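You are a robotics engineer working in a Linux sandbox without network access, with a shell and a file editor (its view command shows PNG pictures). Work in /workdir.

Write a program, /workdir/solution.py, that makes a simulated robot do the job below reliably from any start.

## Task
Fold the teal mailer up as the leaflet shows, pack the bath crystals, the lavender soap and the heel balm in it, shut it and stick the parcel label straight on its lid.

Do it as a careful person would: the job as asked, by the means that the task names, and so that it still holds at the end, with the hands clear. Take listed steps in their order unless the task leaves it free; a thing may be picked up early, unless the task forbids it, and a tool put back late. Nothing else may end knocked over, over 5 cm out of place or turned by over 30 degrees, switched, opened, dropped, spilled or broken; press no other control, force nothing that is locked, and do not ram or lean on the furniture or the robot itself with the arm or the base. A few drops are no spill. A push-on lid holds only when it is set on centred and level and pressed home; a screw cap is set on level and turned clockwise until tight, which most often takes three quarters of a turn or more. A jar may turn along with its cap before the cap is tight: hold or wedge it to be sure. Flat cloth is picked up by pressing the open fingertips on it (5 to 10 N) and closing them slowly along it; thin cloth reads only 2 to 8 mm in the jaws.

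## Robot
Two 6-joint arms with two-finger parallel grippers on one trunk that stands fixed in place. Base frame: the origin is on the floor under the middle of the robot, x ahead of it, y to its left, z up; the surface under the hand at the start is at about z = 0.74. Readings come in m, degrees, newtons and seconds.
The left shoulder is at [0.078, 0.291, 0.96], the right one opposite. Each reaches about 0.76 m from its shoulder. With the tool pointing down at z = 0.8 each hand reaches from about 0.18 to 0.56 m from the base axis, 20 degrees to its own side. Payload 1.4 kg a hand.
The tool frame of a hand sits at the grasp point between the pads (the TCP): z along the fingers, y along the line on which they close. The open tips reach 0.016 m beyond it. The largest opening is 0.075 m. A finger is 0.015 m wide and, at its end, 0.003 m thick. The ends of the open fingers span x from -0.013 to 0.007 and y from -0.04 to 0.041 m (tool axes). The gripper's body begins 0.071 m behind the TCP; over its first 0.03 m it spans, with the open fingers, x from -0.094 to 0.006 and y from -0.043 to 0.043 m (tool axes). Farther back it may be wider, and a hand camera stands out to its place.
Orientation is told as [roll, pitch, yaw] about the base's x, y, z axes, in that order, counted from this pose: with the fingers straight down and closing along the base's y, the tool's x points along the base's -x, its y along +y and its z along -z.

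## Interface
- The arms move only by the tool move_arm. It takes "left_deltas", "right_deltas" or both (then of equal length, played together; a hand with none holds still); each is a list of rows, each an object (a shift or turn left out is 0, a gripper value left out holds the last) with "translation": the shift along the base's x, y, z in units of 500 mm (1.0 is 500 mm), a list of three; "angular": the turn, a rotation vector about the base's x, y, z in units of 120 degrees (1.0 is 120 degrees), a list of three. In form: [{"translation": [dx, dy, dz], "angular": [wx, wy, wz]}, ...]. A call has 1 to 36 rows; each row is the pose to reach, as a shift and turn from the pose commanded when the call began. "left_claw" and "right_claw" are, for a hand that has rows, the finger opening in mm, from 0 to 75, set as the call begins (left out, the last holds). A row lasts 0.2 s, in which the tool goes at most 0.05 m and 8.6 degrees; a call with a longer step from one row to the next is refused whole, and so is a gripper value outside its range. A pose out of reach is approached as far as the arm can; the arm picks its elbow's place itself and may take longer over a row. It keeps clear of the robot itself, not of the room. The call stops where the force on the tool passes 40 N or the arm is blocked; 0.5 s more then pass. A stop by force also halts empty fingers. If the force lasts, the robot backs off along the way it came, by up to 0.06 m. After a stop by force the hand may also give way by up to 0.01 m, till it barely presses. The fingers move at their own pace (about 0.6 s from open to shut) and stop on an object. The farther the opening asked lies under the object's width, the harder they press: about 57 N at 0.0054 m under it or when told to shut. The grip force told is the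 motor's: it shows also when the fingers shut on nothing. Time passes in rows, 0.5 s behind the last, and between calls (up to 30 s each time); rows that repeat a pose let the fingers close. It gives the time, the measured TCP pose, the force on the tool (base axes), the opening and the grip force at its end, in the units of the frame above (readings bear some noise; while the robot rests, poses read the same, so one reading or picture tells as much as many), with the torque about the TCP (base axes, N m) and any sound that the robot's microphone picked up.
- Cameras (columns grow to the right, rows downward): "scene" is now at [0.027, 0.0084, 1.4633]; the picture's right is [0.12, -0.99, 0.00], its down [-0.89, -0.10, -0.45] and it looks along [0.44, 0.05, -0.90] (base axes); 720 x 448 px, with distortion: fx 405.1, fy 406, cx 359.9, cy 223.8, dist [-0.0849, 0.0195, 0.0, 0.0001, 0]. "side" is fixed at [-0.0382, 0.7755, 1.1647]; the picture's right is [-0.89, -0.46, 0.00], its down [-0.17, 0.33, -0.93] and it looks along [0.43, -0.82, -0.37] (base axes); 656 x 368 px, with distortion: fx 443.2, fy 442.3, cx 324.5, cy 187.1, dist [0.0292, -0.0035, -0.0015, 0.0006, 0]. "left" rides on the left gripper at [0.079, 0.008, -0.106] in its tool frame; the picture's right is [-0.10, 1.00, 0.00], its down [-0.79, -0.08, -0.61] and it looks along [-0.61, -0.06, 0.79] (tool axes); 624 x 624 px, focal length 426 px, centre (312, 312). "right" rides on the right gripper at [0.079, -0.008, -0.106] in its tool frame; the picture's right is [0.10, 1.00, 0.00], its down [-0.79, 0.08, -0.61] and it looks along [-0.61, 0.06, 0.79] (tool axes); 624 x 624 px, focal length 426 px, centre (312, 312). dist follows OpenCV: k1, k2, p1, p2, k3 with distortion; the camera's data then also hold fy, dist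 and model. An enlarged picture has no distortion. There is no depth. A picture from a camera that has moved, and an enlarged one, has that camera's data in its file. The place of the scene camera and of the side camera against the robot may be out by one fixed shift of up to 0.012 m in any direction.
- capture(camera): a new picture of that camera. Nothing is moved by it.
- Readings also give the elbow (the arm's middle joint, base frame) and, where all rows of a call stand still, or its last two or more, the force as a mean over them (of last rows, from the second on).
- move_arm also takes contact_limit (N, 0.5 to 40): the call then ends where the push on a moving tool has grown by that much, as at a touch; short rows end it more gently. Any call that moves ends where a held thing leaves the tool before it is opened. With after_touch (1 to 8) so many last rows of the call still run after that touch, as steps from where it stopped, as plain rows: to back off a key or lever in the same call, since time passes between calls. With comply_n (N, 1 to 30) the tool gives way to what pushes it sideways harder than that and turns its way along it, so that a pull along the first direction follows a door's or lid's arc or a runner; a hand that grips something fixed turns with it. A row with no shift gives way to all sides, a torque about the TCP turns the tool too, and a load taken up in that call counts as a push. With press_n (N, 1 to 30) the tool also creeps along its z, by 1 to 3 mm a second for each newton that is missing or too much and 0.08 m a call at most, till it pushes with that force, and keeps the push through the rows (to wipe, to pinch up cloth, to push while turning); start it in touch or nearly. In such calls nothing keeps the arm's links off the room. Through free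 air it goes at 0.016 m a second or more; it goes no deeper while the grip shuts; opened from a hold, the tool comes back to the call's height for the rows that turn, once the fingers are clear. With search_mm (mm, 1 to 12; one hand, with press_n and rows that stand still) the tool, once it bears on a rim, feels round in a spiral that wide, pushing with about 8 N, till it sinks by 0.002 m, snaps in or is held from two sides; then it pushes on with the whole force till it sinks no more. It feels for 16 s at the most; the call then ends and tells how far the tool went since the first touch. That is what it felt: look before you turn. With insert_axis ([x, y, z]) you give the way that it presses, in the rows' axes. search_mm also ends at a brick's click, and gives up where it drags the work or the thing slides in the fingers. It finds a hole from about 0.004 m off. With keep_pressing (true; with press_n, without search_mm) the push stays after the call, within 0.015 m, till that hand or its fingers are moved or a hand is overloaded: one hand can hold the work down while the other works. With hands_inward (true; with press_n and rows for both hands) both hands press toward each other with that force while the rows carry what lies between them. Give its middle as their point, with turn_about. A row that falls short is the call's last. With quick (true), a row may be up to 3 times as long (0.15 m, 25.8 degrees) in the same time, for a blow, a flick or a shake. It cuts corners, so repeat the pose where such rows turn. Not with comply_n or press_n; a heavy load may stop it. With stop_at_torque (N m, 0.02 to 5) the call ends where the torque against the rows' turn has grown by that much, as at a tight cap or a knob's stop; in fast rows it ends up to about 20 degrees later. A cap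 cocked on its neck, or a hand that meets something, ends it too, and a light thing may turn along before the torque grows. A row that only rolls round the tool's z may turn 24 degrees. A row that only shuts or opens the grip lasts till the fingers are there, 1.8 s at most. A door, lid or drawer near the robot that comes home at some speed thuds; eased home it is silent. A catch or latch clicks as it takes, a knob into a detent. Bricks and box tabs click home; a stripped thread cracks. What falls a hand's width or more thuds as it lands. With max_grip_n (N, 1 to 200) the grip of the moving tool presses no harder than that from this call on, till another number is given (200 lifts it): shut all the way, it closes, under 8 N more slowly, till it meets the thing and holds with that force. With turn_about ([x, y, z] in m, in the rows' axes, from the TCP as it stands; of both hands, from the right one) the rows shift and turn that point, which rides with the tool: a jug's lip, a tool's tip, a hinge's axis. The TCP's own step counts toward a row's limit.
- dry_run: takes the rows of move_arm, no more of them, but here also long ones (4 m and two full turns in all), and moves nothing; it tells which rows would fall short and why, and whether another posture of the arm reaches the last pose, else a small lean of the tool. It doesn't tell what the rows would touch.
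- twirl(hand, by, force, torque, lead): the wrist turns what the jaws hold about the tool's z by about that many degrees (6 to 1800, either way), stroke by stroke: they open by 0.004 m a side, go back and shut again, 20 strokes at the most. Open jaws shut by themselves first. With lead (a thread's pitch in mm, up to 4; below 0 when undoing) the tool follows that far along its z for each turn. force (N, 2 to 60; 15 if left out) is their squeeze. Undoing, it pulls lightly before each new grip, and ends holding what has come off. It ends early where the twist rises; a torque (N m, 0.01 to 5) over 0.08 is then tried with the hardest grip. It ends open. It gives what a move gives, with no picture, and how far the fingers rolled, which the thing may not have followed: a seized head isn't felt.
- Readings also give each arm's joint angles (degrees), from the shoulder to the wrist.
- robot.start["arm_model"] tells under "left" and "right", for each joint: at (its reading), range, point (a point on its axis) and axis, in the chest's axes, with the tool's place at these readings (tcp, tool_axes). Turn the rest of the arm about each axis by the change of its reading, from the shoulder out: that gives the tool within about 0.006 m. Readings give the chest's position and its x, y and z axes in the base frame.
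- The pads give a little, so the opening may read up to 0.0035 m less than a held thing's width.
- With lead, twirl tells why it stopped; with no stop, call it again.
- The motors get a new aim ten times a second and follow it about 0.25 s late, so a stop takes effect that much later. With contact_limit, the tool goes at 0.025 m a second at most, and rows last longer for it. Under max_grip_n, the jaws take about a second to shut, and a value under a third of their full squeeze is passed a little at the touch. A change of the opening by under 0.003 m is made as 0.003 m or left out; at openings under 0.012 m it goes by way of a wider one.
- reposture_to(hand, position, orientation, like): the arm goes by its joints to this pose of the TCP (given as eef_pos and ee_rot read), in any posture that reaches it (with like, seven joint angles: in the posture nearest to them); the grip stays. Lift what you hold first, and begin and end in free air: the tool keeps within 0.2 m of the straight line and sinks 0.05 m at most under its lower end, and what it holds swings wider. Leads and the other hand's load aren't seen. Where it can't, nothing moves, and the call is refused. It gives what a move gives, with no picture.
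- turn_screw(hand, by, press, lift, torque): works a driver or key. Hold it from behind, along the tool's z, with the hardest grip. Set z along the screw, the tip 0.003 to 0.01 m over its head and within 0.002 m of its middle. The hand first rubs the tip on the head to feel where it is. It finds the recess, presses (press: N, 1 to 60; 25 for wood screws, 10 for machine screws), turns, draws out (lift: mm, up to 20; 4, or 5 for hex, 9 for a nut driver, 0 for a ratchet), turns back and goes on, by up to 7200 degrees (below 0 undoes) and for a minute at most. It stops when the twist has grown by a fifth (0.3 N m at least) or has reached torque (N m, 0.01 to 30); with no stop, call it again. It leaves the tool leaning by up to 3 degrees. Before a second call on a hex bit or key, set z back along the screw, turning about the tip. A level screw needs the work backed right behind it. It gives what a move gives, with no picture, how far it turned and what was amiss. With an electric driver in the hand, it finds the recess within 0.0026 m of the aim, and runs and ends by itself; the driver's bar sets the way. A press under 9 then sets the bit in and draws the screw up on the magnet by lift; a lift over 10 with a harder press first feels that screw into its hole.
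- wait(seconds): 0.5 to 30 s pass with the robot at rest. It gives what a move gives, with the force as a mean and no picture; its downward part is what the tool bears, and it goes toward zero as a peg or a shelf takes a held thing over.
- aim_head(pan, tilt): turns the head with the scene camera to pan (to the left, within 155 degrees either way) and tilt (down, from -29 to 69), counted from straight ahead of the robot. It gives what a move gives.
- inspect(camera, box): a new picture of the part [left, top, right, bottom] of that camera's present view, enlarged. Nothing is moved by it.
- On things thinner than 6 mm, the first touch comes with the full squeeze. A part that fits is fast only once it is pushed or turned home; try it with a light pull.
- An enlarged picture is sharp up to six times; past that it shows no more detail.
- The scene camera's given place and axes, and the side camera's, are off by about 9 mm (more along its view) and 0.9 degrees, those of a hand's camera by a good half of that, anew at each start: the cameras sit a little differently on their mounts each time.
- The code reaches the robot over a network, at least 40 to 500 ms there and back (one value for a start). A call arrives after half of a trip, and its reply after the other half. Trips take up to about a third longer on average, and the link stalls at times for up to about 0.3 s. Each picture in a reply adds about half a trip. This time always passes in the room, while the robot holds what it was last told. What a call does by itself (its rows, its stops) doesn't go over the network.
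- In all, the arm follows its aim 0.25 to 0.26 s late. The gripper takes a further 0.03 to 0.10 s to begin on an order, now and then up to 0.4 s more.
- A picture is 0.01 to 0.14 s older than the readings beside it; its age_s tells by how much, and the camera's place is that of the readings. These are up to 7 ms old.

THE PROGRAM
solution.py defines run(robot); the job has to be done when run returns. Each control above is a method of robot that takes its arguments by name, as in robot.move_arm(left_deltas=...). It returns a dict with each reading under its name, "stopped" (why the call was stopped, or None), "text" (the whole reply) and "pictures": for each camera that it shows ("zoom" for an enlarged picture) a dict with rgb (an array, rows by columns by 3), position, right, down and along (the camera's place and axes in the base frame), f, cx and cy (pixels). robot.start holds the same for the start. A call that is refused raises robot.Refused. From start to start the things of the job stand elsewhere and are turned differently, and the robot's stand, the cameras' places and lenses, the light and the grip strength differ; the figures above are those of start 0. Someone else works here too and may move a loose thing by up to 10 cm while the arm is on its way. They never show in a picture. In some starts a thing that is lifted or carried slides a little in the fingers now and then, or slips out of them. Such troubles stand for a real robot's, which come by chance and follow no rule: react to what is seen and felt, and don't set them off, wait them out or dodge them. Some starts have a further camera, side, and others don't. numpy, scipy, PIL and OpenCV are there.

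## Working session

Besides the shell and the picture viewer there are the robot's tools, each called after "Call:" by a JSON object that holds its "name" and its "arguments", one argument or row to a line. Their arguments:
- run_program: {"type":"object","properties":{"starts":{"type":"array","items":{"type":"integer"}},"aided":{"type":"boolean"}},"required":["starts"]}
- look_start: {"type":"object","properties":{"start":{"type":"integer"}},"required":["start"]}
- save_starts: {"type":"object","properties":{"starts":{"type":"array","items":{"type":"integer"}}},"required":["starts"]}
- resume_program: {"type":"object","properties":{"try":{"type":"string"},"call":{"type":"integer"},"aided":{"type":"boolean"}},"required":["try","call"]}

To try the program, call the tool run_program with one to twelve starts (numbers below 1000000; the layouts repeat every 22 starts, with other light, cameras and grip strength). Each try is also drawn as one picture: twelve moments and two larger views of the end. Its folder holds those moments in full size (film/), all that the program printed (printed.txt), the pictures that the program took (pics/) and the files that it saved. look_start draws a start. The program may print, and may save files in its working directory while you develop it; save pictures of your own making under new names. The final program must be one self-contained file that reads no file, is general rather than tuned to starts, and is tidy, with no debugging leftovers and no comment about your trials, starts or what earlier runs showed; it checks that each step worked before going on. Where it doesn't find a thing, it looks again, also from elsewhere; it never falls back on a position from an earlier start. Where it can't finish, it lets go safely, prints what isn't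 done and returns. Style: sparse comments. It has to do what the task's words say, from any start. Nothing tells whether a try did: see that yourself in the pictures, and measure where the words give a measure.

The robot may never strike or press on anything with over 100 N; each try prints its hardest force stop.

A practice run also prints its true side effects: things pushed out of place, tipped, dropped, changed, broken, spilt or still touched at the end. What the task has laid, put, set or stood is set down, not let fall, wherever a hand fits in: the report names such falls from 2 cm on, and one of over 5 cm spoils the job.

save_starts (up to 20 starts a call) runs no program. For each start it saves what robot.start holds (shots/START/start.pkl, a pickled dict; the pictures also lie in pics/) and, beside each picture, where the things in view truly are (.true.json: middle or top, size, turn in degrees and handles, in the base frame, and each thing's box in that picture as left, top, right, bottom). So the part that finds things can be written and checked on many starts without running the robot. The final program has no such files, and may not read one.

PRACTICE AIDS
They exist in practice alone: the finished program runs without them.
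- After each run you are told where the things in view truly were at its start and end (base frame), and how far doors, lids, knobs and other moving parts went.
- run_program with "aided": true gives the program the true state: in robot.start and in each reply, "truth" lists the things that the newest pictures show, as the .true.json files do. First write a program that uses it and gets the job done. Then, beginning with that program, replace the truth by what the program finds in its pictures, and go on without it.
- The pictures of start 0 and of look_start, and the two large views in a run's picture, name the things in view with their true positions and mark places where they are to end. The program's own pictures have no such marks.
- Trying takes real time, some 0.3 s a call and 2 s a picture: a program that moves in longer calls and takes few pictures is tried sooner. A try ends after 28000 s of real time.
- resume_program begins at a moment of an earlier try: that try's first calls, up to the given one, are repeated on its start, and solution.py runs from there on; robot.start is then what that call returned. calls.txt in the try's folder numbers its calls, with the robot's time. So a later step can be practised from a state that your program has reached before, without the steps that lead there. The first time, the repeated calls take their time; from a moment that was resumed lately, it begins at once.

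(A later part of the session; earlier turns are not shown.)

```bash
cd /workdir && ls && wc -l src/* dev/* && cat src/60_fold.py
```

```text
__pycache__
build.sh
dev
geo.py
pics
runs
shots
solution.py
src
start0
summ.py
    66 src/10_base.py
    85 src/20_blank.py
   165 src/30_vision.py
   115 src/35_things.py
   270 src/40_arm.py
   213 src/50_cell.py
   266 src/60_fold.py
   138 src/70_shut.py
   229 src/75_pack.py
    82 src/80_label.py
    16 src/90_run.py
    61 dev/calres0.pkl
    73 dev/calres19.pkl
    19 dev/clear.py
    25 dev/dbg.py
    93 dev/devrun.py
     1 dev/e.py
    26 dev/ik.py
    71 dev/kin.py
    28 dev/lay.py
   106 dev/lib0.py
     1 dev/load.py
    14 dev/mont.py
    21 dev/off.py
    20 dev/p.py
    50 dev/plan.py
    50 dev/seq.py
     5 dev/t.py
   197 dev/vis.py
  2506 total


LID_TOP = .0655


def crease_moment(angle, length):
    return length * (.22 + .013 * angle)


class Folder(Cell):
    """Turns the flat blank into an open box."""

    def angle(self, name):
        """Look how far a crease is folded."""
        self.observe()
        if self.state.get(name, 0) > 30:
            angle, score = gauge(self.view, self.state, name, np.arange(-10., 125, 2))
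            self.state[name] = angle if score > .1 else 10
        self.state = self.fitted(self.state, self.view, [name] * int(self.state.get(name, 0) < 45))[1]
        self.note('angle', name, self.state[name])
        return self.state[name]

    def land(self, arm, p, R, opening):
        self.hover(arm, p + UP * .015, R, opening)
        if not arm.touch(p - UP * .012, R):
            raise Trouble('the card was not felt under the fingers')

    def pin(self, side, u, v):
        """Hold the blank down with both fingertips of one hand, which leans away from the other."""
        arm = self.arms[side]
        self.land(arm, self.at(u, v * side, CARD + .003), self.axes(-90 * side, 0, -30 * side), .075)
        arm.push((*arm.pose(), -UP * 20))
        arm.stay(4, press_n=25, keep_pressing=True, insert_axis=[0, 0, -1])
        self.track()

    def slide(self, x, y):
        """Drag the blank square to a place, with the fingertips of each hand on a side wall."""
        origin, spin, courses = self.at(0, 0), -self.state['yaw'], {}
        shift = vec(x, y, TABLE) - origin
        shares = np.r_[0, np.linspace(0, 1, int((norm(shift) + .14 * abs(radians(spin))) / .025) + 2)[1:], 1, 1]
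        for side, arm in self.arms.items():
            p = self.at(-.02, .135 * side, CARD)

            def course(lean):
                return [(origin + shift * k + yawed(spin * k) @ (p - origin), yawed(spin * k) @ self.axes(0, lean),
                         -UP * 6, np.eye(3)) for k in shares]

            courses[arm] = arm.choose(course, (12, 22, 32, 0))
            self.hover(arm, p + UP * .008, courses[arm][0][1], .05)
        self.link.follow(courses, 4)
        self.state.update(x=x, y=y, yaw=0)
        self.link.push({arm: [course[-1][:2]] for arm, course in courses.items()})

    def lies_at(self, x, y, slack):
        self.observe()
        return np.hypot(self.state['x'] - x, self.state['y'] - y) < slack and abs(self.state['yaw']) < 3.5

    def bring(self, x, y, slack=.01):
        self.until('the blank is not in its working place', lambda: self.lies_at(x, y, slack), lambda: self.slide(x, y), 4)

    def crease(self, arm, name, point):
        """A point on the crease of a lying panel, the way out over the panel, and along the crease from the arm."""
        hinge, along = self.at(*point), self.way(*PANELS[name][2])
        return hinge, np.cross(UP, along), along * np.sign(along @ (hinge - arm.points[0]))

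    def pry(self, arm, name, point, radius, leans):
        """Raise a lying panel a little: one fingertip pins its neighbour, the other grips its edge and tilts up."""
        hinge, out, away = self.crease(arm, name, point)
        slip = (.075 - radius) / 2

        def stroke(lean):
            def hand(tilt, opening=.075, force=0, lift=0, shift=0):
                R = tool_axes(out * sin(radians(tilt)) - UP * cos(radians(tilt)) + away * lean, -away)
                pivot = hinge + out * (shift - slip) + UP * (CARD + lift)
                return pivot + R[:, 1] * np.sign(R[:, 1] @ out) * opening / 2, R, -UP * force

            return [hand(-2, lift=.012), hand(-2), hand(-1, force=20),
                    *[hand(tilt, radius + .004, 20) for tilt in (-1, -1, -1, -1, 0, 1, 2, 3, 4, 12)], hand(30, radius, 20, shift=slip),
                    hand(30, .075, 12, shift=slip), hand(25, shift=slip), hand(-2, lift=.03)]

        path, caught = arm.choose(stroke, leans), 0
        self.hover(arm, *path[0][:2], .075)
        for _ in range(4):
            arm.push(*path[1:3])
            arm.push(*path[3:-3], step=.004, opening=radius - .02, max_grip_n=17)
            caught += arm.width() > radius - .012
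            arm.push(*path[-3:], opening=.075, step=.012)
            if caught == 2:
                break
        self.note('pry', name, caught, _ + 1)
        self.state[name] = 13

    def turn_over(self, arm, name, point, radius, length, tilt, peak):
        """Get the outer finger under a raised panel and lay the panel over until its crease has set."""
        hinge, out, away = self.crease(arm, name, point)
        start, inside = self.state[name], radius - .011
        along = -out * sin(radians(tilt)) - UP * cos(radians(tilt))
        depth = min(.011, (radius * sin(radians(start)) - .007) / cos(radians(tilt)))
        angles = np.linspace(start, peak, int((peak - start) / 11) + 2)

        def course(lean):
            R = tool_axes(along + away * lean, -away)

            def finger(r, angle, past=0, share=0, inward=0):
                frame = turn(np.cross(out, UP) * radians(angle))
                tip = hinge + frame @ out * r + along * past - R[:, 1] * np.sign(R[:, 1] @ out) * .02
                return tip, R, frame @ (UP - out * inward) * share * crease_moment(angle, length) / r, frame

            return [finger(radius + .014, max(start - 9, 7)), finger(radius + .003, start, depth),
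                    *[finger(radius - .001, a, depth, 1, .4) if a < 90 - tilt else finger(inside, a, 0, 1) for a in angles],
                    *[finger(inside, a, 0, k) for a, k in zip(np.linspace(peak, .5 * peak, 5), (1, .7, .4, .1, 0))],
                    finger(radius + .025, .5 * peak - 25)]

        stops = arm.choose(course, (.28, .42, .55, .7))
        self.hover(arm, *stops[0][:2], .04)
        arm.push(stops[1][:3], step=.006)
        arm.follow(stops[2:-6])
        self.link.call('wait', seconds=DWELL)
        arm.push(*[stop[:3] for stop in stops[-6:]], step=.012)
        self.state[name] = peak - 58

    def stand_up(self, side, name, point, radius, length, leans, pin, tilt, peak):
        def work():
            if self.state[name] < 9:
                self.pry(self.arms[side], name, point, radius, leans)
            else:
                self.pin(-side, *pin)
                self.turn_over(self.arms[side], name, point, radius, length, tilt, peak)

        self.until(f'the {name} does not stand', lambda: self.angle(name) > peak - 68, work, 5)

    def twist(self, side, peak=152):
        """Pinch a front ear from above and turn it in about its crease."""
        arm, name = self.arms[side], 'front ear' + SIDES[side]

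        def hand(angle, lift=0):
            R, t = placed({**self.state, name: angle})[name]
            return R @ vec(-.089 - lift, .135 * side, 0) + t, tool_axes(R[:, 0], -side * R[:, 1])

        self.pin(-side, .02, .13)
        now = self.state[name]
        start, rest = max(now, 30), peak - 58
        self.hover(arm, hand(now, .04)[0], hand(start)[1], .036)
        arm.line((hand(now)[0], hand(start)[1]), tolerance=.003)
        arm.push(hand(start), step=.004, opening=0, max_grip_n=30)
        self.nip(arm, CARD, 30)
        arm.follow([(*hand(a), NO_LOAD, np.eye(3)) for a in np.linspace(start, peak, int((peak - start) / 25) + 2)[1:]], 5)
        self.link.call('wait', seconds=DWELL)
        arm.push(*[hand(a) for a in np.linspace(peak, rest, 5)], step=.012)
        arm.stay(2, opening=.03)
        arm.line(hand(rest, .06), tolerance=.02)
        self.state[name] = rest

    def raise_back(self, side):
        """The hands take turns at the back ears; the one of this side ends holding the wall up and the mailer down."""
        def hand(who, angle, end, down=0):
            name = 'back ear' + SIDES[who]
            return self.spot(name, .093, .134 * who, **{'back': angle, name: 90}), self.axes(0, angle - end + 43), -UP * down

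        now = self.state.get('back', 0)
        turns = [(who, end) for who, end in ((side, 27), (-side, 55), (side, 87)) if end > now + 10]
        for count, (who, end) in enumerate(turns):
            arm, other = self.arms[who], self.arms[-who]
            p, R, _ = hand(who, now, end)
            self.hover(arm, p + UP * .04, R, .03)
            arm.line((p, R), tolerance=.003)
            self.nip(arm, CARD, 60)
            if count:
                self.let_go(other, .03, -other.pose()[1][:, 2] * .05)
                self.clear(other)
            arm.push(*[hand(who, a, end, np.interp(a, (0, 25, 45), (0, 2, 6))) for a in np.linspace(now, end, 5)], step=.005)
            self.state['back'] = now = end
        self.arms[side].push(hand(side, 87, 87, 11))

    def roll(self, side):
        """The inner finger curls the side wall up and over, the outer one props it, the palm presses the tabs home."""
        arm = self.arms[side]

        def hand(v, z, tilt, opening, inward=0, down=0, lean=.8):
            """The inner fingertip at v and z (mm)."""
            across = self.way(0, side * cos(radians(tilt)), -sin(radians(tilt)))
            R = tool_axes(self.way(lean, -side * sin(radians(tilt)), -cos(radians(tilt))), self.way(-1, 0))
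            tip = self.at(.012, side * v / 1000, z / 1000)
            return tip + across * opening / 2000, R, self.way(0, -side * inward, -down), np.eye(3), opening / 1000

        def straddle(angle, tilt, down, lean=.8):
            """The inner fingertip on the inner wall, which hangs at this angle below level."""
            v, z = 90 - 45 * cos(radians(angle)), 66 - 45 * sin(radians(angle))
            return hand(v, z, tilt, (99.5 - v) / cos(radians(tilt)), 2.5, down, lean)

        self.hover(arm, *hand(243, 8, 45, 0)[:2], 0)
        arm.push(hand(220, 7, 45, 0)[:2], step=.005)
        arm.follow([hand(214, 22, 45, 0, 1, -1), hand(207, 44, 45, 0, 1, -1.5), hand(193, 69, 45, 20, 1, -1.5),
                    hand(174, 88, 45, 40, 1.5, -1), hand(153, 100, 45, 58, 1.5, -.5), hand(130, 104, 45, 72, 1.5),
                    hand(108, 101, 45, 72, 2), hand(88, 93, 45, 72, 2, .5), hand(70, 85, 45, 66, 2, 1),
                    hand(54, 78, 35, 57, 2.5, 1.5), straddle(0, 22, 2), straddle(20, 15, 2.5),
                    straddle(40, 10, 2.5), straddle(58, 5, 2, .9), straddle(74, 0, 1.5, 1)], 3)
        clicks = self.link.clicks
        for grip in (9, 7, 5, 9):
            arm.push(hand(90, 25, 0, 9, lean=1)[:3], opening=0, max_grip_n=57)
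            arm.push(hand(90, 19, 0, 9, lean=1)[:3], max_grip_n=35)
            arm.push(hand(90, 14, 0, 9, 0, 8, 1)[:3])
            arm.push(hand(90, 12, 0, 9, 0, 10, 1)[:3], max_grip_n=grip)
            arm.stay(3)
            self.note('seat', arm.width(), self.link.clicks - clicks)
            if self.link.clicks > clicks:
                break
        arm.push(hand(86, 7, 0, 16, 0, 11, 1)[:3], opening=.016, max_grip_n=200)
        arm.stay(2)
        self.let_go(arm, .03, UP * .07)
        if self.link.clicks == clicks:
            raise Trouble('the tabs of a side wall did not click home')
        self.state.update({name + SIDES[side]: 90 for name in ('outer', 'top', 'inner', 'front ear', 'back ear')}, front=90, back=90)

    def clamp(self, side, u, force=10):
        """Pinch a finished side wall and bear down on it."""
        arm, p, R = self.arms[side], self.at(u, .0947 * side, .04), self.axes(0, 33)
        self.hover(arm, p + UP * .04, R, .035)
        arm.line((p, R), tolerance=.003)
        self.nip(arm, .0095, 40)
        arm.push((p, R, -UP * force))

    def shift_box(self, x, y):
        def work():
            side = 1 if self.state['y'] + y > -.02 else -1
            arm, shut = self.arms[side], self.state.get('lid', 0) > 80
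            point, axes = ((0, 0, LID_TOP), (-90 * side, 0, -25 * side)) if shut else ((-.02, .0947 * side, .04), (0, 33))
            if shut:
                self.hover(arm, self.at(*point) + UP * .01, self.axes(*axes), .06)
            else:
                self.clamp(side, point[0], 0)
            start = self.at(*point), self.axes(*axes), -UP * 5 * shut, np.eye(3)
            self.state.update(x=x, y=y, yaw=0)
            arm.follow([start] + [(self.at(*point), self.axes(*axes), *start[2:])] * 3, 2)
            self.let_go(arm, .06 if shut else .035, UP * .05)

        self.until('the box is not in its working place', lambda: self.lies_at(x, y, .012), work)

    def fold(self, ears, walls):
        self.bring(*ears)
        self.stand_up(1, 'front', (-.059, .055), .063, .19, (0, .2, .4), (.052, .075), 27, 141)
        for side in SIDES:
            name = 'front ear' + SIDES[side]
            self.bring(*ears, .015)
            self.until(f'the {name} is not folded in', lambda: self.angle(name) > 82, lambda: self.twist(side))
        for side in SIDES:
            self.bring(*ears, .02)
            self.stand_up(side, 'back ear' + SIDES[side], (.085, .095 * side), .054, .059, (.3, .42, .55, .7), (.02, .13), 33, 152)
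        self.bring(*walls)
        for side, arm in self.arms.items():
            name = 'inner' + SIDES[side]
            self.until(f'the {name} wall does not lift', lambda: self.angle(name) > 9,
                       lambda: self.pry(arm, name, (0, .168 * side), .0605, (.25, .4, .55)))
        self.raise_back(-1)
        self.track()
        self.roll(1)
        self.clear(self.arms[1])
        self.let_go(self.arms[-1], .02, UP * .05)
        self.observe()
        self.clamp(1, .005)
        self.track()
        self.roll(-1)
        self.clear(self.arms[-1])
        self.let_go(self.arms[1], .035, UP * .05)
        if self.observe('lid') < .7:
            raise Trouble('the walls do not stand as they should')
```

```bash
cd /workdir && cat dev/devrun.py && cat build.sh && cat src/90_run.py && ls -d */ | tail -20
```

```text
import os, pickle, sys, time, json, traceback
np.set_printoptions(precision=4, suppress=True, linewidth=200)
SHORT={'front wall':'front','back wall':'back','outer wall':'outer','wall top':'top','inner wall':'inner','lid wing':'wing'}
def tname(n):
    n=n[12:]; tag=''
    if n.startswith('left '): n,tag=n[5:],'L'
    if n.startswith('right '): n,tag=n[6:],'R'
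    return SHORT.get(n,'tuck' if 'tuck' in n or 'flap' in n else n)+tag
def tstate(truth):
    s={}
    for t in truth:
        if t['name']=='teal mailer': s.update(x=t['centre'][0],y=t['centre'][1],yaw=wrapped(t['yaw']+90),tilt=t['tilt'],z=t['centre'][2]-.741)
        if 'now' in t: s[tname(t['name'])]=t['now']
    return s
ONLY=None
def brief(s):
    o='(%.0f,%.0f,%.1f'%(s['x']*1e3,s['y']*1e3,s['yaw']) if 'x' in s else '('
    if s.get('tilt'): o+=' tilt%d'%s['tilt']
    return o+') '+' '.join('%s=%.0f'%(k.replace('front ear','fe').replace('back ear','be'),v) for k,v in sorted(s.items()) if k not in("x","y","z","yaw","tilt") and abs(v)>1.5 and (ONLY is None or k in ONLY))
_call=Link.call
def _logged(self,name,**args):
    r=_call(self,name,**args); self.n=getattr(self,'n',0)+1
    if 'truth' in r: self.truth=r['truth']
    job=self.job
    if name=='move_arm' and job.verbose:
        for a in job.arms.values():
            if a.name+'_deltas' in args:
                F=yawed(job.state['yaw']) if job.state else np.eye(3); o=job.at(0,0) if job.state else 0
                L=lambda p:'%.0f,%.0f,%.0f'%tuple(F.T@(p-o)*1e3)
                extra=[l for l in r['text'].split('\n') if not l.startswith(('left_','right_','time_s','chest','head','left joints','right joints','stopped','stops so'))]
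                print(self.n,a.name[0],L(a.pose(a.goal)[0]),'at',L(a.pose()[0]),'F%.0f,%.0f,%.0f'%tuple(F.T@a.force()),'w%.1f'%(a.width()*1e3),(r['stopped'] or '')[:120],brief(tstate(getattr(self,'truth',[]))),*extra)
    return r
Link.call=_logged
def _note(self,*w):
    if w[0] in QUIET: return
    T=tstate(getattr(self.link,'truth',[])); extra=''
    if w[0] in('observe','track'):
        if T and 'x' in T:
            S=self.state; e=(S['x']-T['x'],S['y']-T['y'],wrapped(S['yaw']-T['yaw']))
            if np.hypot(*e[:2])<.004 and abs(e[2])<2 and w[2]>.72: return
            w=(w[0],brief({k:S[k] for k in('x','y','yaw')}),w[2],'TRUE',T)
        else:
            if w[2]>.72: return
    if w[0]=='angle': extra='true %s @(%.0f,%.0f,%.0f)'%(T.get(w[1]),self.state['x']*1e3,self.state['y']*1e3,self.state['yaw'])
    if w[0]=='TROUBLE': extra=brief(T)
    print(getattr(self.link,'n',0),' '.join(('%.3f'%x if isinstance(x,float) else brief(x) if isinstance(x,dict) else str(x)) for x in w),extra)
QUIET=['survey','adjust']
Cell.note=_note
def save(job,name):
    job.ck=name
    d={k:v for k,v in job.__dict__.items() if k not in('link','arms','shots')}
    arms={s:{k:v for k,v in a.__dict__.items() if k!='link'} for s,a in job.arms.items()}
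    d['_link']=dict(obstacles=[(b.foot,b.yaw,b.size) for b in job.link.obstacles],moves=job.link.moves); d['sightings']={}; d['view']=None; d['taken']=(d['taken'][0],-1)
    pickle.dump((d,arms,job.link.n,job.link.last),open('ck_%s.pkl'%name,'wb'))
    print('CK',name,job.link.n,'| est',brief(job.state),'| true',brief(tstate(getattr(job.link,'truth',[]))))
def begin(robot,cls):
    if 'arm_model' in robot.start and robot.start['time_s']<.5:
        job=cls(robot); job.link.n=0
    else:
        d,arms,n,last=pickle.load(open('/workdir/runs/'+RESUME,'rb'))
        job=cls.__new__(cls); job.__dict__.update(d); job.link=Link(robot); job.link.n=n; job.arms={}; job.link.__dict__.update(d.get('_link',{})); job.link.obstacles=[Block(*b) for b in job.link.obstacles]
        if 'left_joint angles' not in robot.start: job.link.last=last
        for s,v in arms.items():
            a=job.arms[s]=Arm.__new__(Arm); a.__dict__.update(v); a.link=job.link; job.link.arms.append(a)
    job.link.job=job; job.verbose=False; job.link.truth=robot.start.get('truth',[])
    return job
def zoom(job,cam='side',P=(0,0,.03),half=110):
    n=int(os.getcwd().split('start')[1].split('_')[0])
    pic=pickle.load(open('/workdir/shots/%d/start.pkl'%(n%22),'rb'))['pictures'][cam] if cam!='scene' else job.scene_pose
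    u=project(pic,job.at(*P)); H,W=pic['rgb'].shape[:2]
    job.link.call('inspect',camera=cam,box=[max(0,int(u[0]-half)),max(0,int(u[1]-half*.6)),min(W,int(u[0]+half)),min(H,int(u[1]+half*.6))])

def things(job):
    for t in job.link.truth:
        if t['name'] in CARTONS or t['name']=='parcel label':
            print('   T',t['name'],np.round((np.array(t['centre'])-job.at(0,0))@yawed(job.state['yaw'])*1e3),round(t['yaw']-job.state['yaw']),t['tilt'])
def whole(robot,stop=None,verbose=()):
    job=begin(robot,Labeller); t0=time.time()
    def prep(): job.places=job.plan_places(); job.make_room()
    steps=[('cal',job.calibrate),('room',prep),('fold',lambda:job.fold(*job.places[:2])),('pack',lambda:job.pack(job.places[2])),
           ('close',lambda:job.close(job.places[2])),('stick',lambda:job.stick(job.places[2]))]
    names=[s[0] for s in steps]; done=getattr(job,'stage',-1)
    try:
        for i,(name,f) in enumerate(steps):
            if i<=done: continue
            job.verbose=name in verbose
            f(); job.stage=i; save(job,name)
            if name in('pack','stick'): things(job)
            if name==stop: break
        print('DONE',job.link.n,'t=%.0f'%job.link.last['time_s'],'real %.0f'%(time.time()-t0))
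    except (Trouble,robot.Refused) as e:
        print('FAILED',job.link.n,repr(e),brief(tstate(job.link.truth))); print(''.join(traceback.format_tb(e.__traceback__)[-4:])[-900:]); things(job)
#!/bin/bash
# build.sh            -> final program ; build.sh exp.py -> dev program
cd /workdir
if [ -n "$1" ]; then cat src/[1-8]*.py dev/devrun.py "$1" > solution.py; else cat src/[1-9]*.py > solution.py; fi
python -m py_compile solution.py


def run(robot):
    job = Labeller(robot)
    todo = ['fold the mailer', 'pack the cartons', 'shut the lid', 'stick the label on']
    try:
        job.calibrate()
        ears, walls, box = job.plan_places()
        job.make_room()
        for step in (lambda: job.fold(ears, walls), lambda: job.pack(box), lambda: job.close(box), lambda: job.stick(box)):
            step()
            todo.pop(0)
        job.clear()
    except (Trouble, robot.Refused) as trouble:
        print(f'Stopped: {trouble}. Not done: {", ".join(todo)}.')
        job.give_up()
__pycache__/
dev/
pics/
runs/
shots/
src/
start0/
```

```bash
cd /workdir && cat src/10_base.py src/20_blank.py src/40_arm.py
```

```text
"""Fold a card mailer, pack three cartons in it, shut it and stick the parcel label on its lid."""
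import re

import cv2
import numpy as np
from numpy import cos, degrees, radians, sin
from numpy.linalg import norm
from scipy import ndimage, optimize
from scipy.spatial.transform import Rotation

TABLE = 0.74
CARD = 0.0028
UP = np.array([0, 0, 1.0])
SIDES = {1: 'L', -1: 'R'}


class Trouble(Exception):
    """A step did not go as it should."""


class OutOfReach(Trouble):
    pass


def vec(*values):
    return np.array(values, float)


def unit(v):
    return np.asarray(v, float) / (norm(v) + 1e-12)


def turn(w):
    """Rotation matrix of a rotation vector."""
    a = np.sqrt(w[0] ** 2 + w[1] ** 2 + w[2] ** 2) + 1e-12
    K = np.array([[0, -w[2], w[1]], [w[2], 0, -w[0]], [-w[1], w[0], 0]]) / a
    return np.eye(3) + sin(a) * K + (1 - cos(a)) * K @ K


def rotvec(R):
    return Rotation.from_matrix(R).as_rotvec()


def angle_about(axis, a, b):
    return np.arctan2(axis @ np.cross(a, b), a @ b - (a @ axis) * (b @ axis))


def yawed(angle):
    return turn(UP * radians(angle))


def wrapped(angle, period=360):
    return (angle + period / 2) % period - period / 2


def tool_axes(along, camera_side):
    z = unit(along)
    x = unit(camera_side - z * np.dot(camera_side, z))
    return np.c_[x, np.cross(z, x), z]


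def grip_axes(yaw=0, forward=0, left=0):
    """Fingers down and turned by yaw, then the tips swung forward and to the left (degrees)."""
    return turn(radians([left, -forward, 0])) @ yawed(yaw) @ np.diag([-1.0, 1, -1])


def mirrored(half):
    return half + [(u, -v) for u, v in half[::-1]]


def blank_panels():
    """Parent, point on the crease, crease axis and outline of each panel; u runs forward, v left."""
    ear = [(61, 95), (62, 145), (65, 149), (104, 149), (118, 123), (120, 95)]
    wing = [(124, 87.3), (127, 100), (133, 111), (143, 122), (157, 132), (171, 140.3), (210, 140.3), (228, 87.3)]
    panels = {
        'base': (None, (0, 0), (0, 0), mirrored([(-59, 98), (59, 98)])),
        'front': ('base', (-59, 0), (0, 1), mirrored([(-111, 0), (-114, 8), (-122, 11), (-122, 95), (-59, 95)])),
        'back': ('base', (59, 0), (0, -1), mirrored([(59, 95), (122, 95)])),
        'lid': ('back', (122, 0), (0, -1), mirrored([(122, 87.3), (235.5, 87.3)])),
        'tuck': ('lid', (235.5, 0), (0, -1), mirrored([(235.5, 82), (272, 82), (281, 79.5), (288.5, 72), (291.5, 62)])),
    }
    paired = {
        'front ear': ('front', 95, [(-u, v) for u, v in ear]),
        'back ear': ('back', 95, ear),
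        'outer': ('base', 98, [(-60.3, 98), (-60.3, 161.3), (60.3, 161.3), (60.3, 98)]),
        'top': ('outer', 161.3, [(-56, 161.3), (-56, 168), (56, 168), (56, 161.3)]),
        'inner': ('top', 168, [(-56, 168), (-53, 228.5), (53, 228.5), (56, 168)]),
        'wing': ('lid', 87.3, wing),
    }
    for side, tag in SIDES.items():
        for name, (parent, crease, shape) in paired.items():
            parent = parent if parent in panels else parent + tag
            panels[name + tag] = (parent, (0, side * crease), (side, 0), [(u, side * v) for u, v in shape])
    for name, (parent, at, axis, shape) in panels.items():
        shape = np.array(shape) / 1000
        if cv2.contourArea(shape.astype(np.float32), True) < 0:
            shape = shape[::-1]
        panels[name] = (parent, vec(*at, 0) / 1000, vec(*axis, 0), shape)
    return panels


def rim_samples(shape, gap=0.004):
    points, normals = [], []
    for a, b in zip(shape, np.roll(shape, -1, 0)):
        count = int(norm(b - a) / gap)
        for k in range(count):
            points.append([*(a + (b - a) * (k + .5) / count), 0])
            normals.append(unit([(b - a)[1], (a - b)[0], 0]))
    return np.array(points), np.array(normals)


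def in_polygon(shape, points):
    a, b = shape[:, None], np.roll(shape, -1, 0)[:, None]
    spans = (a[..., 1] > points[:, 1]) != (b[..., 1] > points[:, 1])
    at = a[..., 0] + (points[:, 1] - a[..., 1]) * (b[..., 0] - a[..., 0]) / (b[..., 1] - a[..., 1] + 1e-12)
    return (spans & (points[:, 0] < at)).sum(0) % 2 == 1


def cut_samples(points, normals):
    cut = ~np.any([in_polygon(shape, points + normals * .0003) for *_, shape in PANELS.values()], 0)
    return points[cut], normals[cut]


PANELS = blank_panels()
RIMS = {name: rim_samples(panel[3]) for name, panel in PANELS.items()}
CUTS = {name: cut_samples(*rim) for name, rim in RIMS.items()}


def placed(state):
    """Turn and shift of each panel, for a state of x, y, yaw and crease angles."""
    frames = {'base': (yawed(state['yaw']), vec(state['x'], state['y'], TABLE + state.get('z', 0) + CARD / 2))}
    for name, (parent, at, axis, _) in PANELS.items():
        if parent:
            R, t = frames[parent]
            fold = turn(axis * radians(state.get(name, 0)))
            frames[name] = (R @ fold, t + R @ (at - fold @ at))
    return frames


def ray_hits(frames, eye, points, skip=None):
    """Least fraction of the way from the eye to each point at which a panel is met."""
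    best = np.full(len(points), np.inf)
    for name, (R, t) in frames.items():
        if name != skip:
            e, d = (eye - t) @ R, (points - eye) @ R
            k = (np.sign(e[2]) * CARD / 2 - e[2]) / (d[:, 2] + 1e-12)
            hit = (k > 0) & in_polygon(PANELS[name][3], e[:2] + k[:, None] * d[:, :2])
            best = np.where(hit, np.minimum(best, k), best)
    return best


TIP = 0.016
JOINTS = [0, 1, 3, 4, 5, 6]
FRICTION_LAG = radians([.2, .7, .5, .35, .36, .4])
STIFFNESS = vec(70, 70, 70, 11, 12, 9)
NO_LOAD = np.zeros(3)
CAMERA = vec(.078, 0, -.126)
HAND = vec(*[(x, y, -back) for x, back in ((0, 0), (.007, .04), (-.045, .04), (.007, .08), (-.045, .08), (-.095, .062), (-.095, .117))
             for y in (-.045, 0, .045)], *[(x, y, -back) for x in (.06, .095) for y in (-.022, .022) for back in (.111, .141)])


class Link:
    """The robot and its newest readings."""

    def __init__(self, robot):
        self.robot, self.last, self.arms, self.obstacles = robot, robot.start, [], []
        self.clicks = self.moves = 0

    def call(self, name, **args):
        reply = getattr(self.robot, name)(**args)
        self.moves += name == 'move_arm'
        if 'left_joint angles' in reply:
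            self.last = reply
            self.clicks += ''.join(re.findall('heard:.*', reply['text'])).count('click')
        return reply

    def play(self, plans, carrying=False, **options):
        """Run plans of (joints, load) together; tells why they were stopped, if they were."""
        arms, slips, length = list(plans), 0, max(map(len, plans.values()))
        todo = [np.array(aims) for aims in zip(*(arm.aims(arm.stretched(plan, length)) for arm, plan in plans.items()))]
        while todo:
            steps, before = [], np.array([arm.aim for arm in arms])
            for aims in todo:
                count = int(max(arm.stride(a, b) for arm, a, b in zip(arms, before, aims))) + 1
                steps += [before + (aims - before) * k / count for k in range(1, count + 1)]
                before = aims
            rows = {arm.name + '_deltas': arm.rows([aims[k] for aims in steps[:36]]) for k, arm in enumerate(arms)}
            reply = self.call('move_arm', **rows, **options)
            stop, todo = reply['stopped'], steps[36:]
            for other in self.arms:
                if stop and other not in arms and other.load.any() and other.force() @ other.load > -.5 * other.load @ other.load:
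                    other.aim = other.read()
                    other.stay()
            if stop and 'left the tool' in stop and not carrying and slips < 3:
                todo, slips = steps[min(int(re.search(r'row (\d+)|$', stop)[1] or 36), len(steps)) - 1:], slips + 1
                for arm in arms:
                    arm.aim = arm.read()
            elif stop or 'out of reach' in reply['text']:
                for arm in arms:
                    arm.resync()
                return stop or 'out of reach'
        return None

    def push(self, paths, step=.008, opening=None, **options):
        """A move that is meant to meet something."""
        if opening is not None:
            options.update({arm.name + '_claw': float(np.clip(opening * 1000, 0, 75)) for arm in paths})
        return self.play({arm: arm.plan(path, step) for arm, path in paths.items()}, **options)

    def follow(self, courses, most=12, gain=.7):
        """Work along (point, axes, load, frame[, opening]) stops; the load that was missing turns on with the frame."""
        extra = {arm: np.zeros(3) for arm in courses}
        for stops in zip(*courses.values()):
            paths = {arm: [(p, R, load + frame @ extra[arm])] for arm, (p, R, load, frame, *_) in zip(courses, stops)}
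            stop = self.push(paths, opening=(*stops[0], None)[4])
            if stop:
                raise Trouble(f'the arm was stopped: {stop}')
            for arm, (p, _, _, frame, *_) in zip(courses, stops):
                J = arm.chain(arm.goal)[2][:3]
                extra[arm] += gain * frame.T @ np.linalg.solve(J / STIFFNESS @ J.T + 1e-3 * np.eye(3), p - arm.pose()[0])
                extra[arm] *= min(1, most / (norm(extra[arm]) + 1e-9))


class Arm:
    """One arm. Poses are those of the true fingertips; the readings differ by joint offsets."""

    def __init__(self, link, name):
        self.link, self.name, self.side = link, name, 1 if name == 'left' else -1
        model, chest = link.last['arm_model'][name], np.array(link.last['chest position'])
        self.home = radians(model['at'])[JOINTS]
        self.range = radians(model['range'])[JOINTS]
        self.points = np.array(model['point'])[JOINTS] + chest
        self.axes = np.array([unit(model['axis'][k]) for k in JOINTS])
        self.tool = Rotation.from_matrix(np.array(model['tool_axes']).T).as_matrix()
        self.tip = np.array(model['tcp']) + chest + self.tool[:, 2] * TIP
        self.offset, self.mount = np.zeros(6), np.zeros(6)
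        self.resync()
        link.arms.append(self)

    def resync(self):
        self.goal, self.aim, self.drag, self.load = self.read(), self.read(), np.zeros(6), NO_LOAD

    def read(self):
        return radians(self.link.last[self.name + '_joint angles'])[JOINTS]

    def force(self):
        return np.array(self.link.last[self.name + '_ft_force'])

    def width(self):
        return self.link.last[self.name + '_gripper_width']

    def chain(self, q):
        R, t, points, axes = np.eye(3), np.zeros(3), [], []
        for point, axis, angle in zip(self.points, self.axes, q - self.home):
            points.append(R @ point + t)
            axes.append(R @ axis)
            step = turn(axis * angle)
            R, t = R @ step, t + R @ (point - step @ point)
        tip = R @ self.tip + t
        return tip, R @ self.tool, np.vstack([np.cross(axes, tip - points).T, np.transpose(axes)])

    def pose(self, q=None):
        return self.chain((self.read() if q is None else q) + self.offset)[:2]

    def solve(self, p, R):
        """The readings at which the fingertips have this pose."""
        P, A, n = self.points, self.axes, self.axes[1]
        home = P[5] + A[5] * ((P[4] - P[5]) @ A[5])
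        wrist = p + R @ self.tool.T @ (home - self.tip) - P[0]
        swing = angle_about(A[0], home - P[0], wrist)
        back = turn(-A[0] * swing)
        hand = back @ R @ self.tool.T
        pitch = angle_about(n, np.cross(n, A[5]), np.cross(n, hand @ A[5]))
        hand = turn(-n * pitch) @ hand
        yaw = angle_about(A[4], A[5], hand @ A[5])
        roll = angle_about(A[5], A[4], turn(-A[4] * yaw) @ hand @ A[4])
        upper, fore, both = (v - n * (v @ n) for v in (
            P[2] - P[1], P[3] - P[2], back @ wrist + P[0] - turn(n * pitch) @ (home - P[3]) - P[1]))
        bend = (both @ both - upper @ upper - fore @ fore) / (2 * norm(upper) * norm(fore))
        elbow = np.arccos(np.clip(bend, -1, 1)) - angle_about(n, upper, fore)
        shoulder = angle_about(n, upper + turn(n * elbow) @ fore, both)
        q = wrapped(self.home + (swing, shoulder, elbow, pitch - shoulder - elbow, yaw, roll) - self.offset, 2 * np.pi)
        if abs(bend) > .999 or self.spare(q) < 3:
            raise OutOfReach(f'the {self.name} hand cannot reach {np.round(p, 3)}')
        return q

    def spare(self, q):
        return degrees(np.minimum(q - self.range[:, 0], self.range[:, 1] - q).min())

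    def reaches(self, *poses, spare=6):
        """Whether at all these poses the joints have room, and the hand keeps off the trunk and the obstacles."""
        for p, R, *_ in poses:
            x, _, z = p + R @ CAMERA
            if x < .195 and z < .88 or any(block.gaps(p + HAND @ R.T).min() < .01 for block in self.link.obstacles):
                return False
            try:
                if self.spare(self.solve(p, R)) < spare:
                    return False
            except OutOfReach:
                return False
        return True

    def choose(self, path, options):
        """The path of the first option that is within reach all along."""
        for stops in map(path, options):
            if self.reaches(*stops):
                return stops
        raise OutOfReach(f'the {self.name} hand cannot reach {np.round(stops[0][0], 3)}')

    def plan(self, path, step):
        """Joints and loads along straight lines through (point, axes) or (point, axes, force to push with)."""
        (p0, R0), load0, plan = self.pose(self.goal), self.load, []
        for p, R, load in ((*stop, NO_LOAD)[:3] for stop in path):
            w = rotvec(R @ R0.T)
            count = int(max(norm(p - p0) / step, degrees(norm(w)) / min(5.5, step * 600), norm(load - load0) / 1.5)) + 1
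            for k in np.arange(1, count + 1) / count:
                plan.append((self.solve(p0 + (p - p0) * k, turn(w * k) @ R0), load0 + (load - load0) * k))
            p0, R0, load0 = p, R, load
        return plan

    def stretched(self, plan, length):
        table = np.array([np.r_[q, load] for q, load in [(self.goal, self.load), *plan]])
        at = np.linspace(0, len(plan), length + 1)[1:]
        table = np.array([np.interp(at, range(len(table)), column) for column in table.T]).T
        return [(row[:6], row[6:]) for row in table]

    def aims(self, plan):
        """Commands that lead the soft joints by their friction and by what they yield under the load."""
        aims = []
        for q, load in plan:
            self.drag = np.clip(self.drag + (q - self.goal) / radians(.1), -1, 1)
            self.goal, self.load = q, load
            aim = q + self.drag * FRICTION_LAG + load @ self.chain(q)[2][:3] / STIFFNESS
            aims.append(np.clip(aim, self.range[:, 0] + .01, self.range[:, 1] - .01))
        return aims

    def stride(self, a, b):
        """The way between two commands, in longest rows."""
        (p0, R0, _), (p1, R1, _) = self.chain(a), self.chain(b)
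        return max(norm(p1 - p0) / .044, degrees(norm(rotvec(R1 @ R0.T))) / 8)

    def rows(self, aims):
        p0, R0, _ = self.chain(self.aim)
        rows = []
        for self.aim in aims:
            p, R, _ = self.chain(self.aim)
            shift = p - p0 - (R[:, 2] - R0[:, 2]) * TIP
            rows.append({'translation': list(shift / .5), 'angular': list(degrees(rotvec(R @ R0.T)) / 120)})
        return rows

    def play(self, plan, opening=None, **options):
        if opening is not None:
            options[self.name + '_claw'] = float(np.clip(opening * 1000, 0, 75))
        return self.link.play({self: plan}, **options)

    def stay(self, rows=1, **options):
        return self.play([(self.goal, self.load)] * rows, **options)

    def settle(self, before, tolerance):
        """In free air: learn from the readings where the command lies, and make good the rest."""
        goal = self.goal
        for attempt in range(4):
            if norm(self.force()) > 7:
                break
            now = self.read()
            moved = (now - before) * self.drag > radians(.15)
            self.aim = np.where(moved, self.aim + .4 * (now + self.drag * FRICTION_LAG - self.aim), self.aim)
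            self.aim = np.clip(self.aim, now - 1.6 * FRICTION_LAG, now + 1.6 * FRICTION_LAG)
            (p, R), (want, axes) = self.pose(), self.pose(goal)
            if attempt == 3 or norm(p - want) + .03 * norm(rotvec(R @ axes.T)) < tolerance:
                break
            before, self.goal = now, now
            self.play([(goal, NO_LOAD)])

    def free(self, plan, opening=None, tolerance=.004):
        before = self.read()
        stop = self.play(plan, opening)
        if stop:
            raise Trouble(f'the {self.name} arm was stopped: {stop}')
        self.settle(before, tolerance)

    def line(self, *path, step=.025, opening=None, tolerance=.004):
        self.free(self.plan(path, step), opening, tolerance)

    def push(self, *path, **options):
        return self.link.push({self: path}, **options)

    def follow(self, stops, most=12):
        self.link.follow({self: stops}, most)

    def touch(self, p, R, limit=3):
        return self.push((p, R), step=.004, contact_limit=limit) is not None

    def swing(self, p, R, opening=None, tolerance=.02):
        """Go to a pose by the joints, keeping the fingertips as high as at the lower end."""
        start, end = self.goal, self.solve(p, R)
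        floor = min(self.pose(start)[0][2], p[2]) - .005
        poses = [self.pose(start + (end - start) * k) for k in np.linspace(0, 1, 41)]
        size = max(max(norm(b[0] - a[0]) / .033, degrees(norm(rotvec(b[1] @ a[1].T))) / 6) for a, b in zip(poses, poses[1:]))
        plan = []
        for k in np.linspace(0, 1, int(40 * size) + 2)[1:]:
            q = start + (end - start) * k
            at, axes = self.pose(q)
            plan.append((q if at[2] >= floor else self.solve(vec(at[0], at[1], floor), axes), NO_LOAD))
        self.free(plan, opening, tolerance)

    def shoot(self):
        """A picture with the camera's given pose in the tool's frame, and the readings."""
        pic, q = prepared(self.link.call('capture', camera=self.name)['pictures'][self.name]), self.read()
        (p, R, _), (eye, axes) = self.chain(q), camera_pose(pic)
        return with_pose(pic, R.T @ (eye - p), R.T @ axes), q

    def eye(self, pic, q, offset, mount):
        (p, R, _), (eye, axes) = self.chain(q + offset), camera_pose(pic)
        return p + R @ (eye + mount[:3]), R @ turn(mount[3:]) @ axes

    def look(self):
        pic, q = self.shoot()
        return with_pose(pic, *self.eye(pic, q, self.offset, self.mount))
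```

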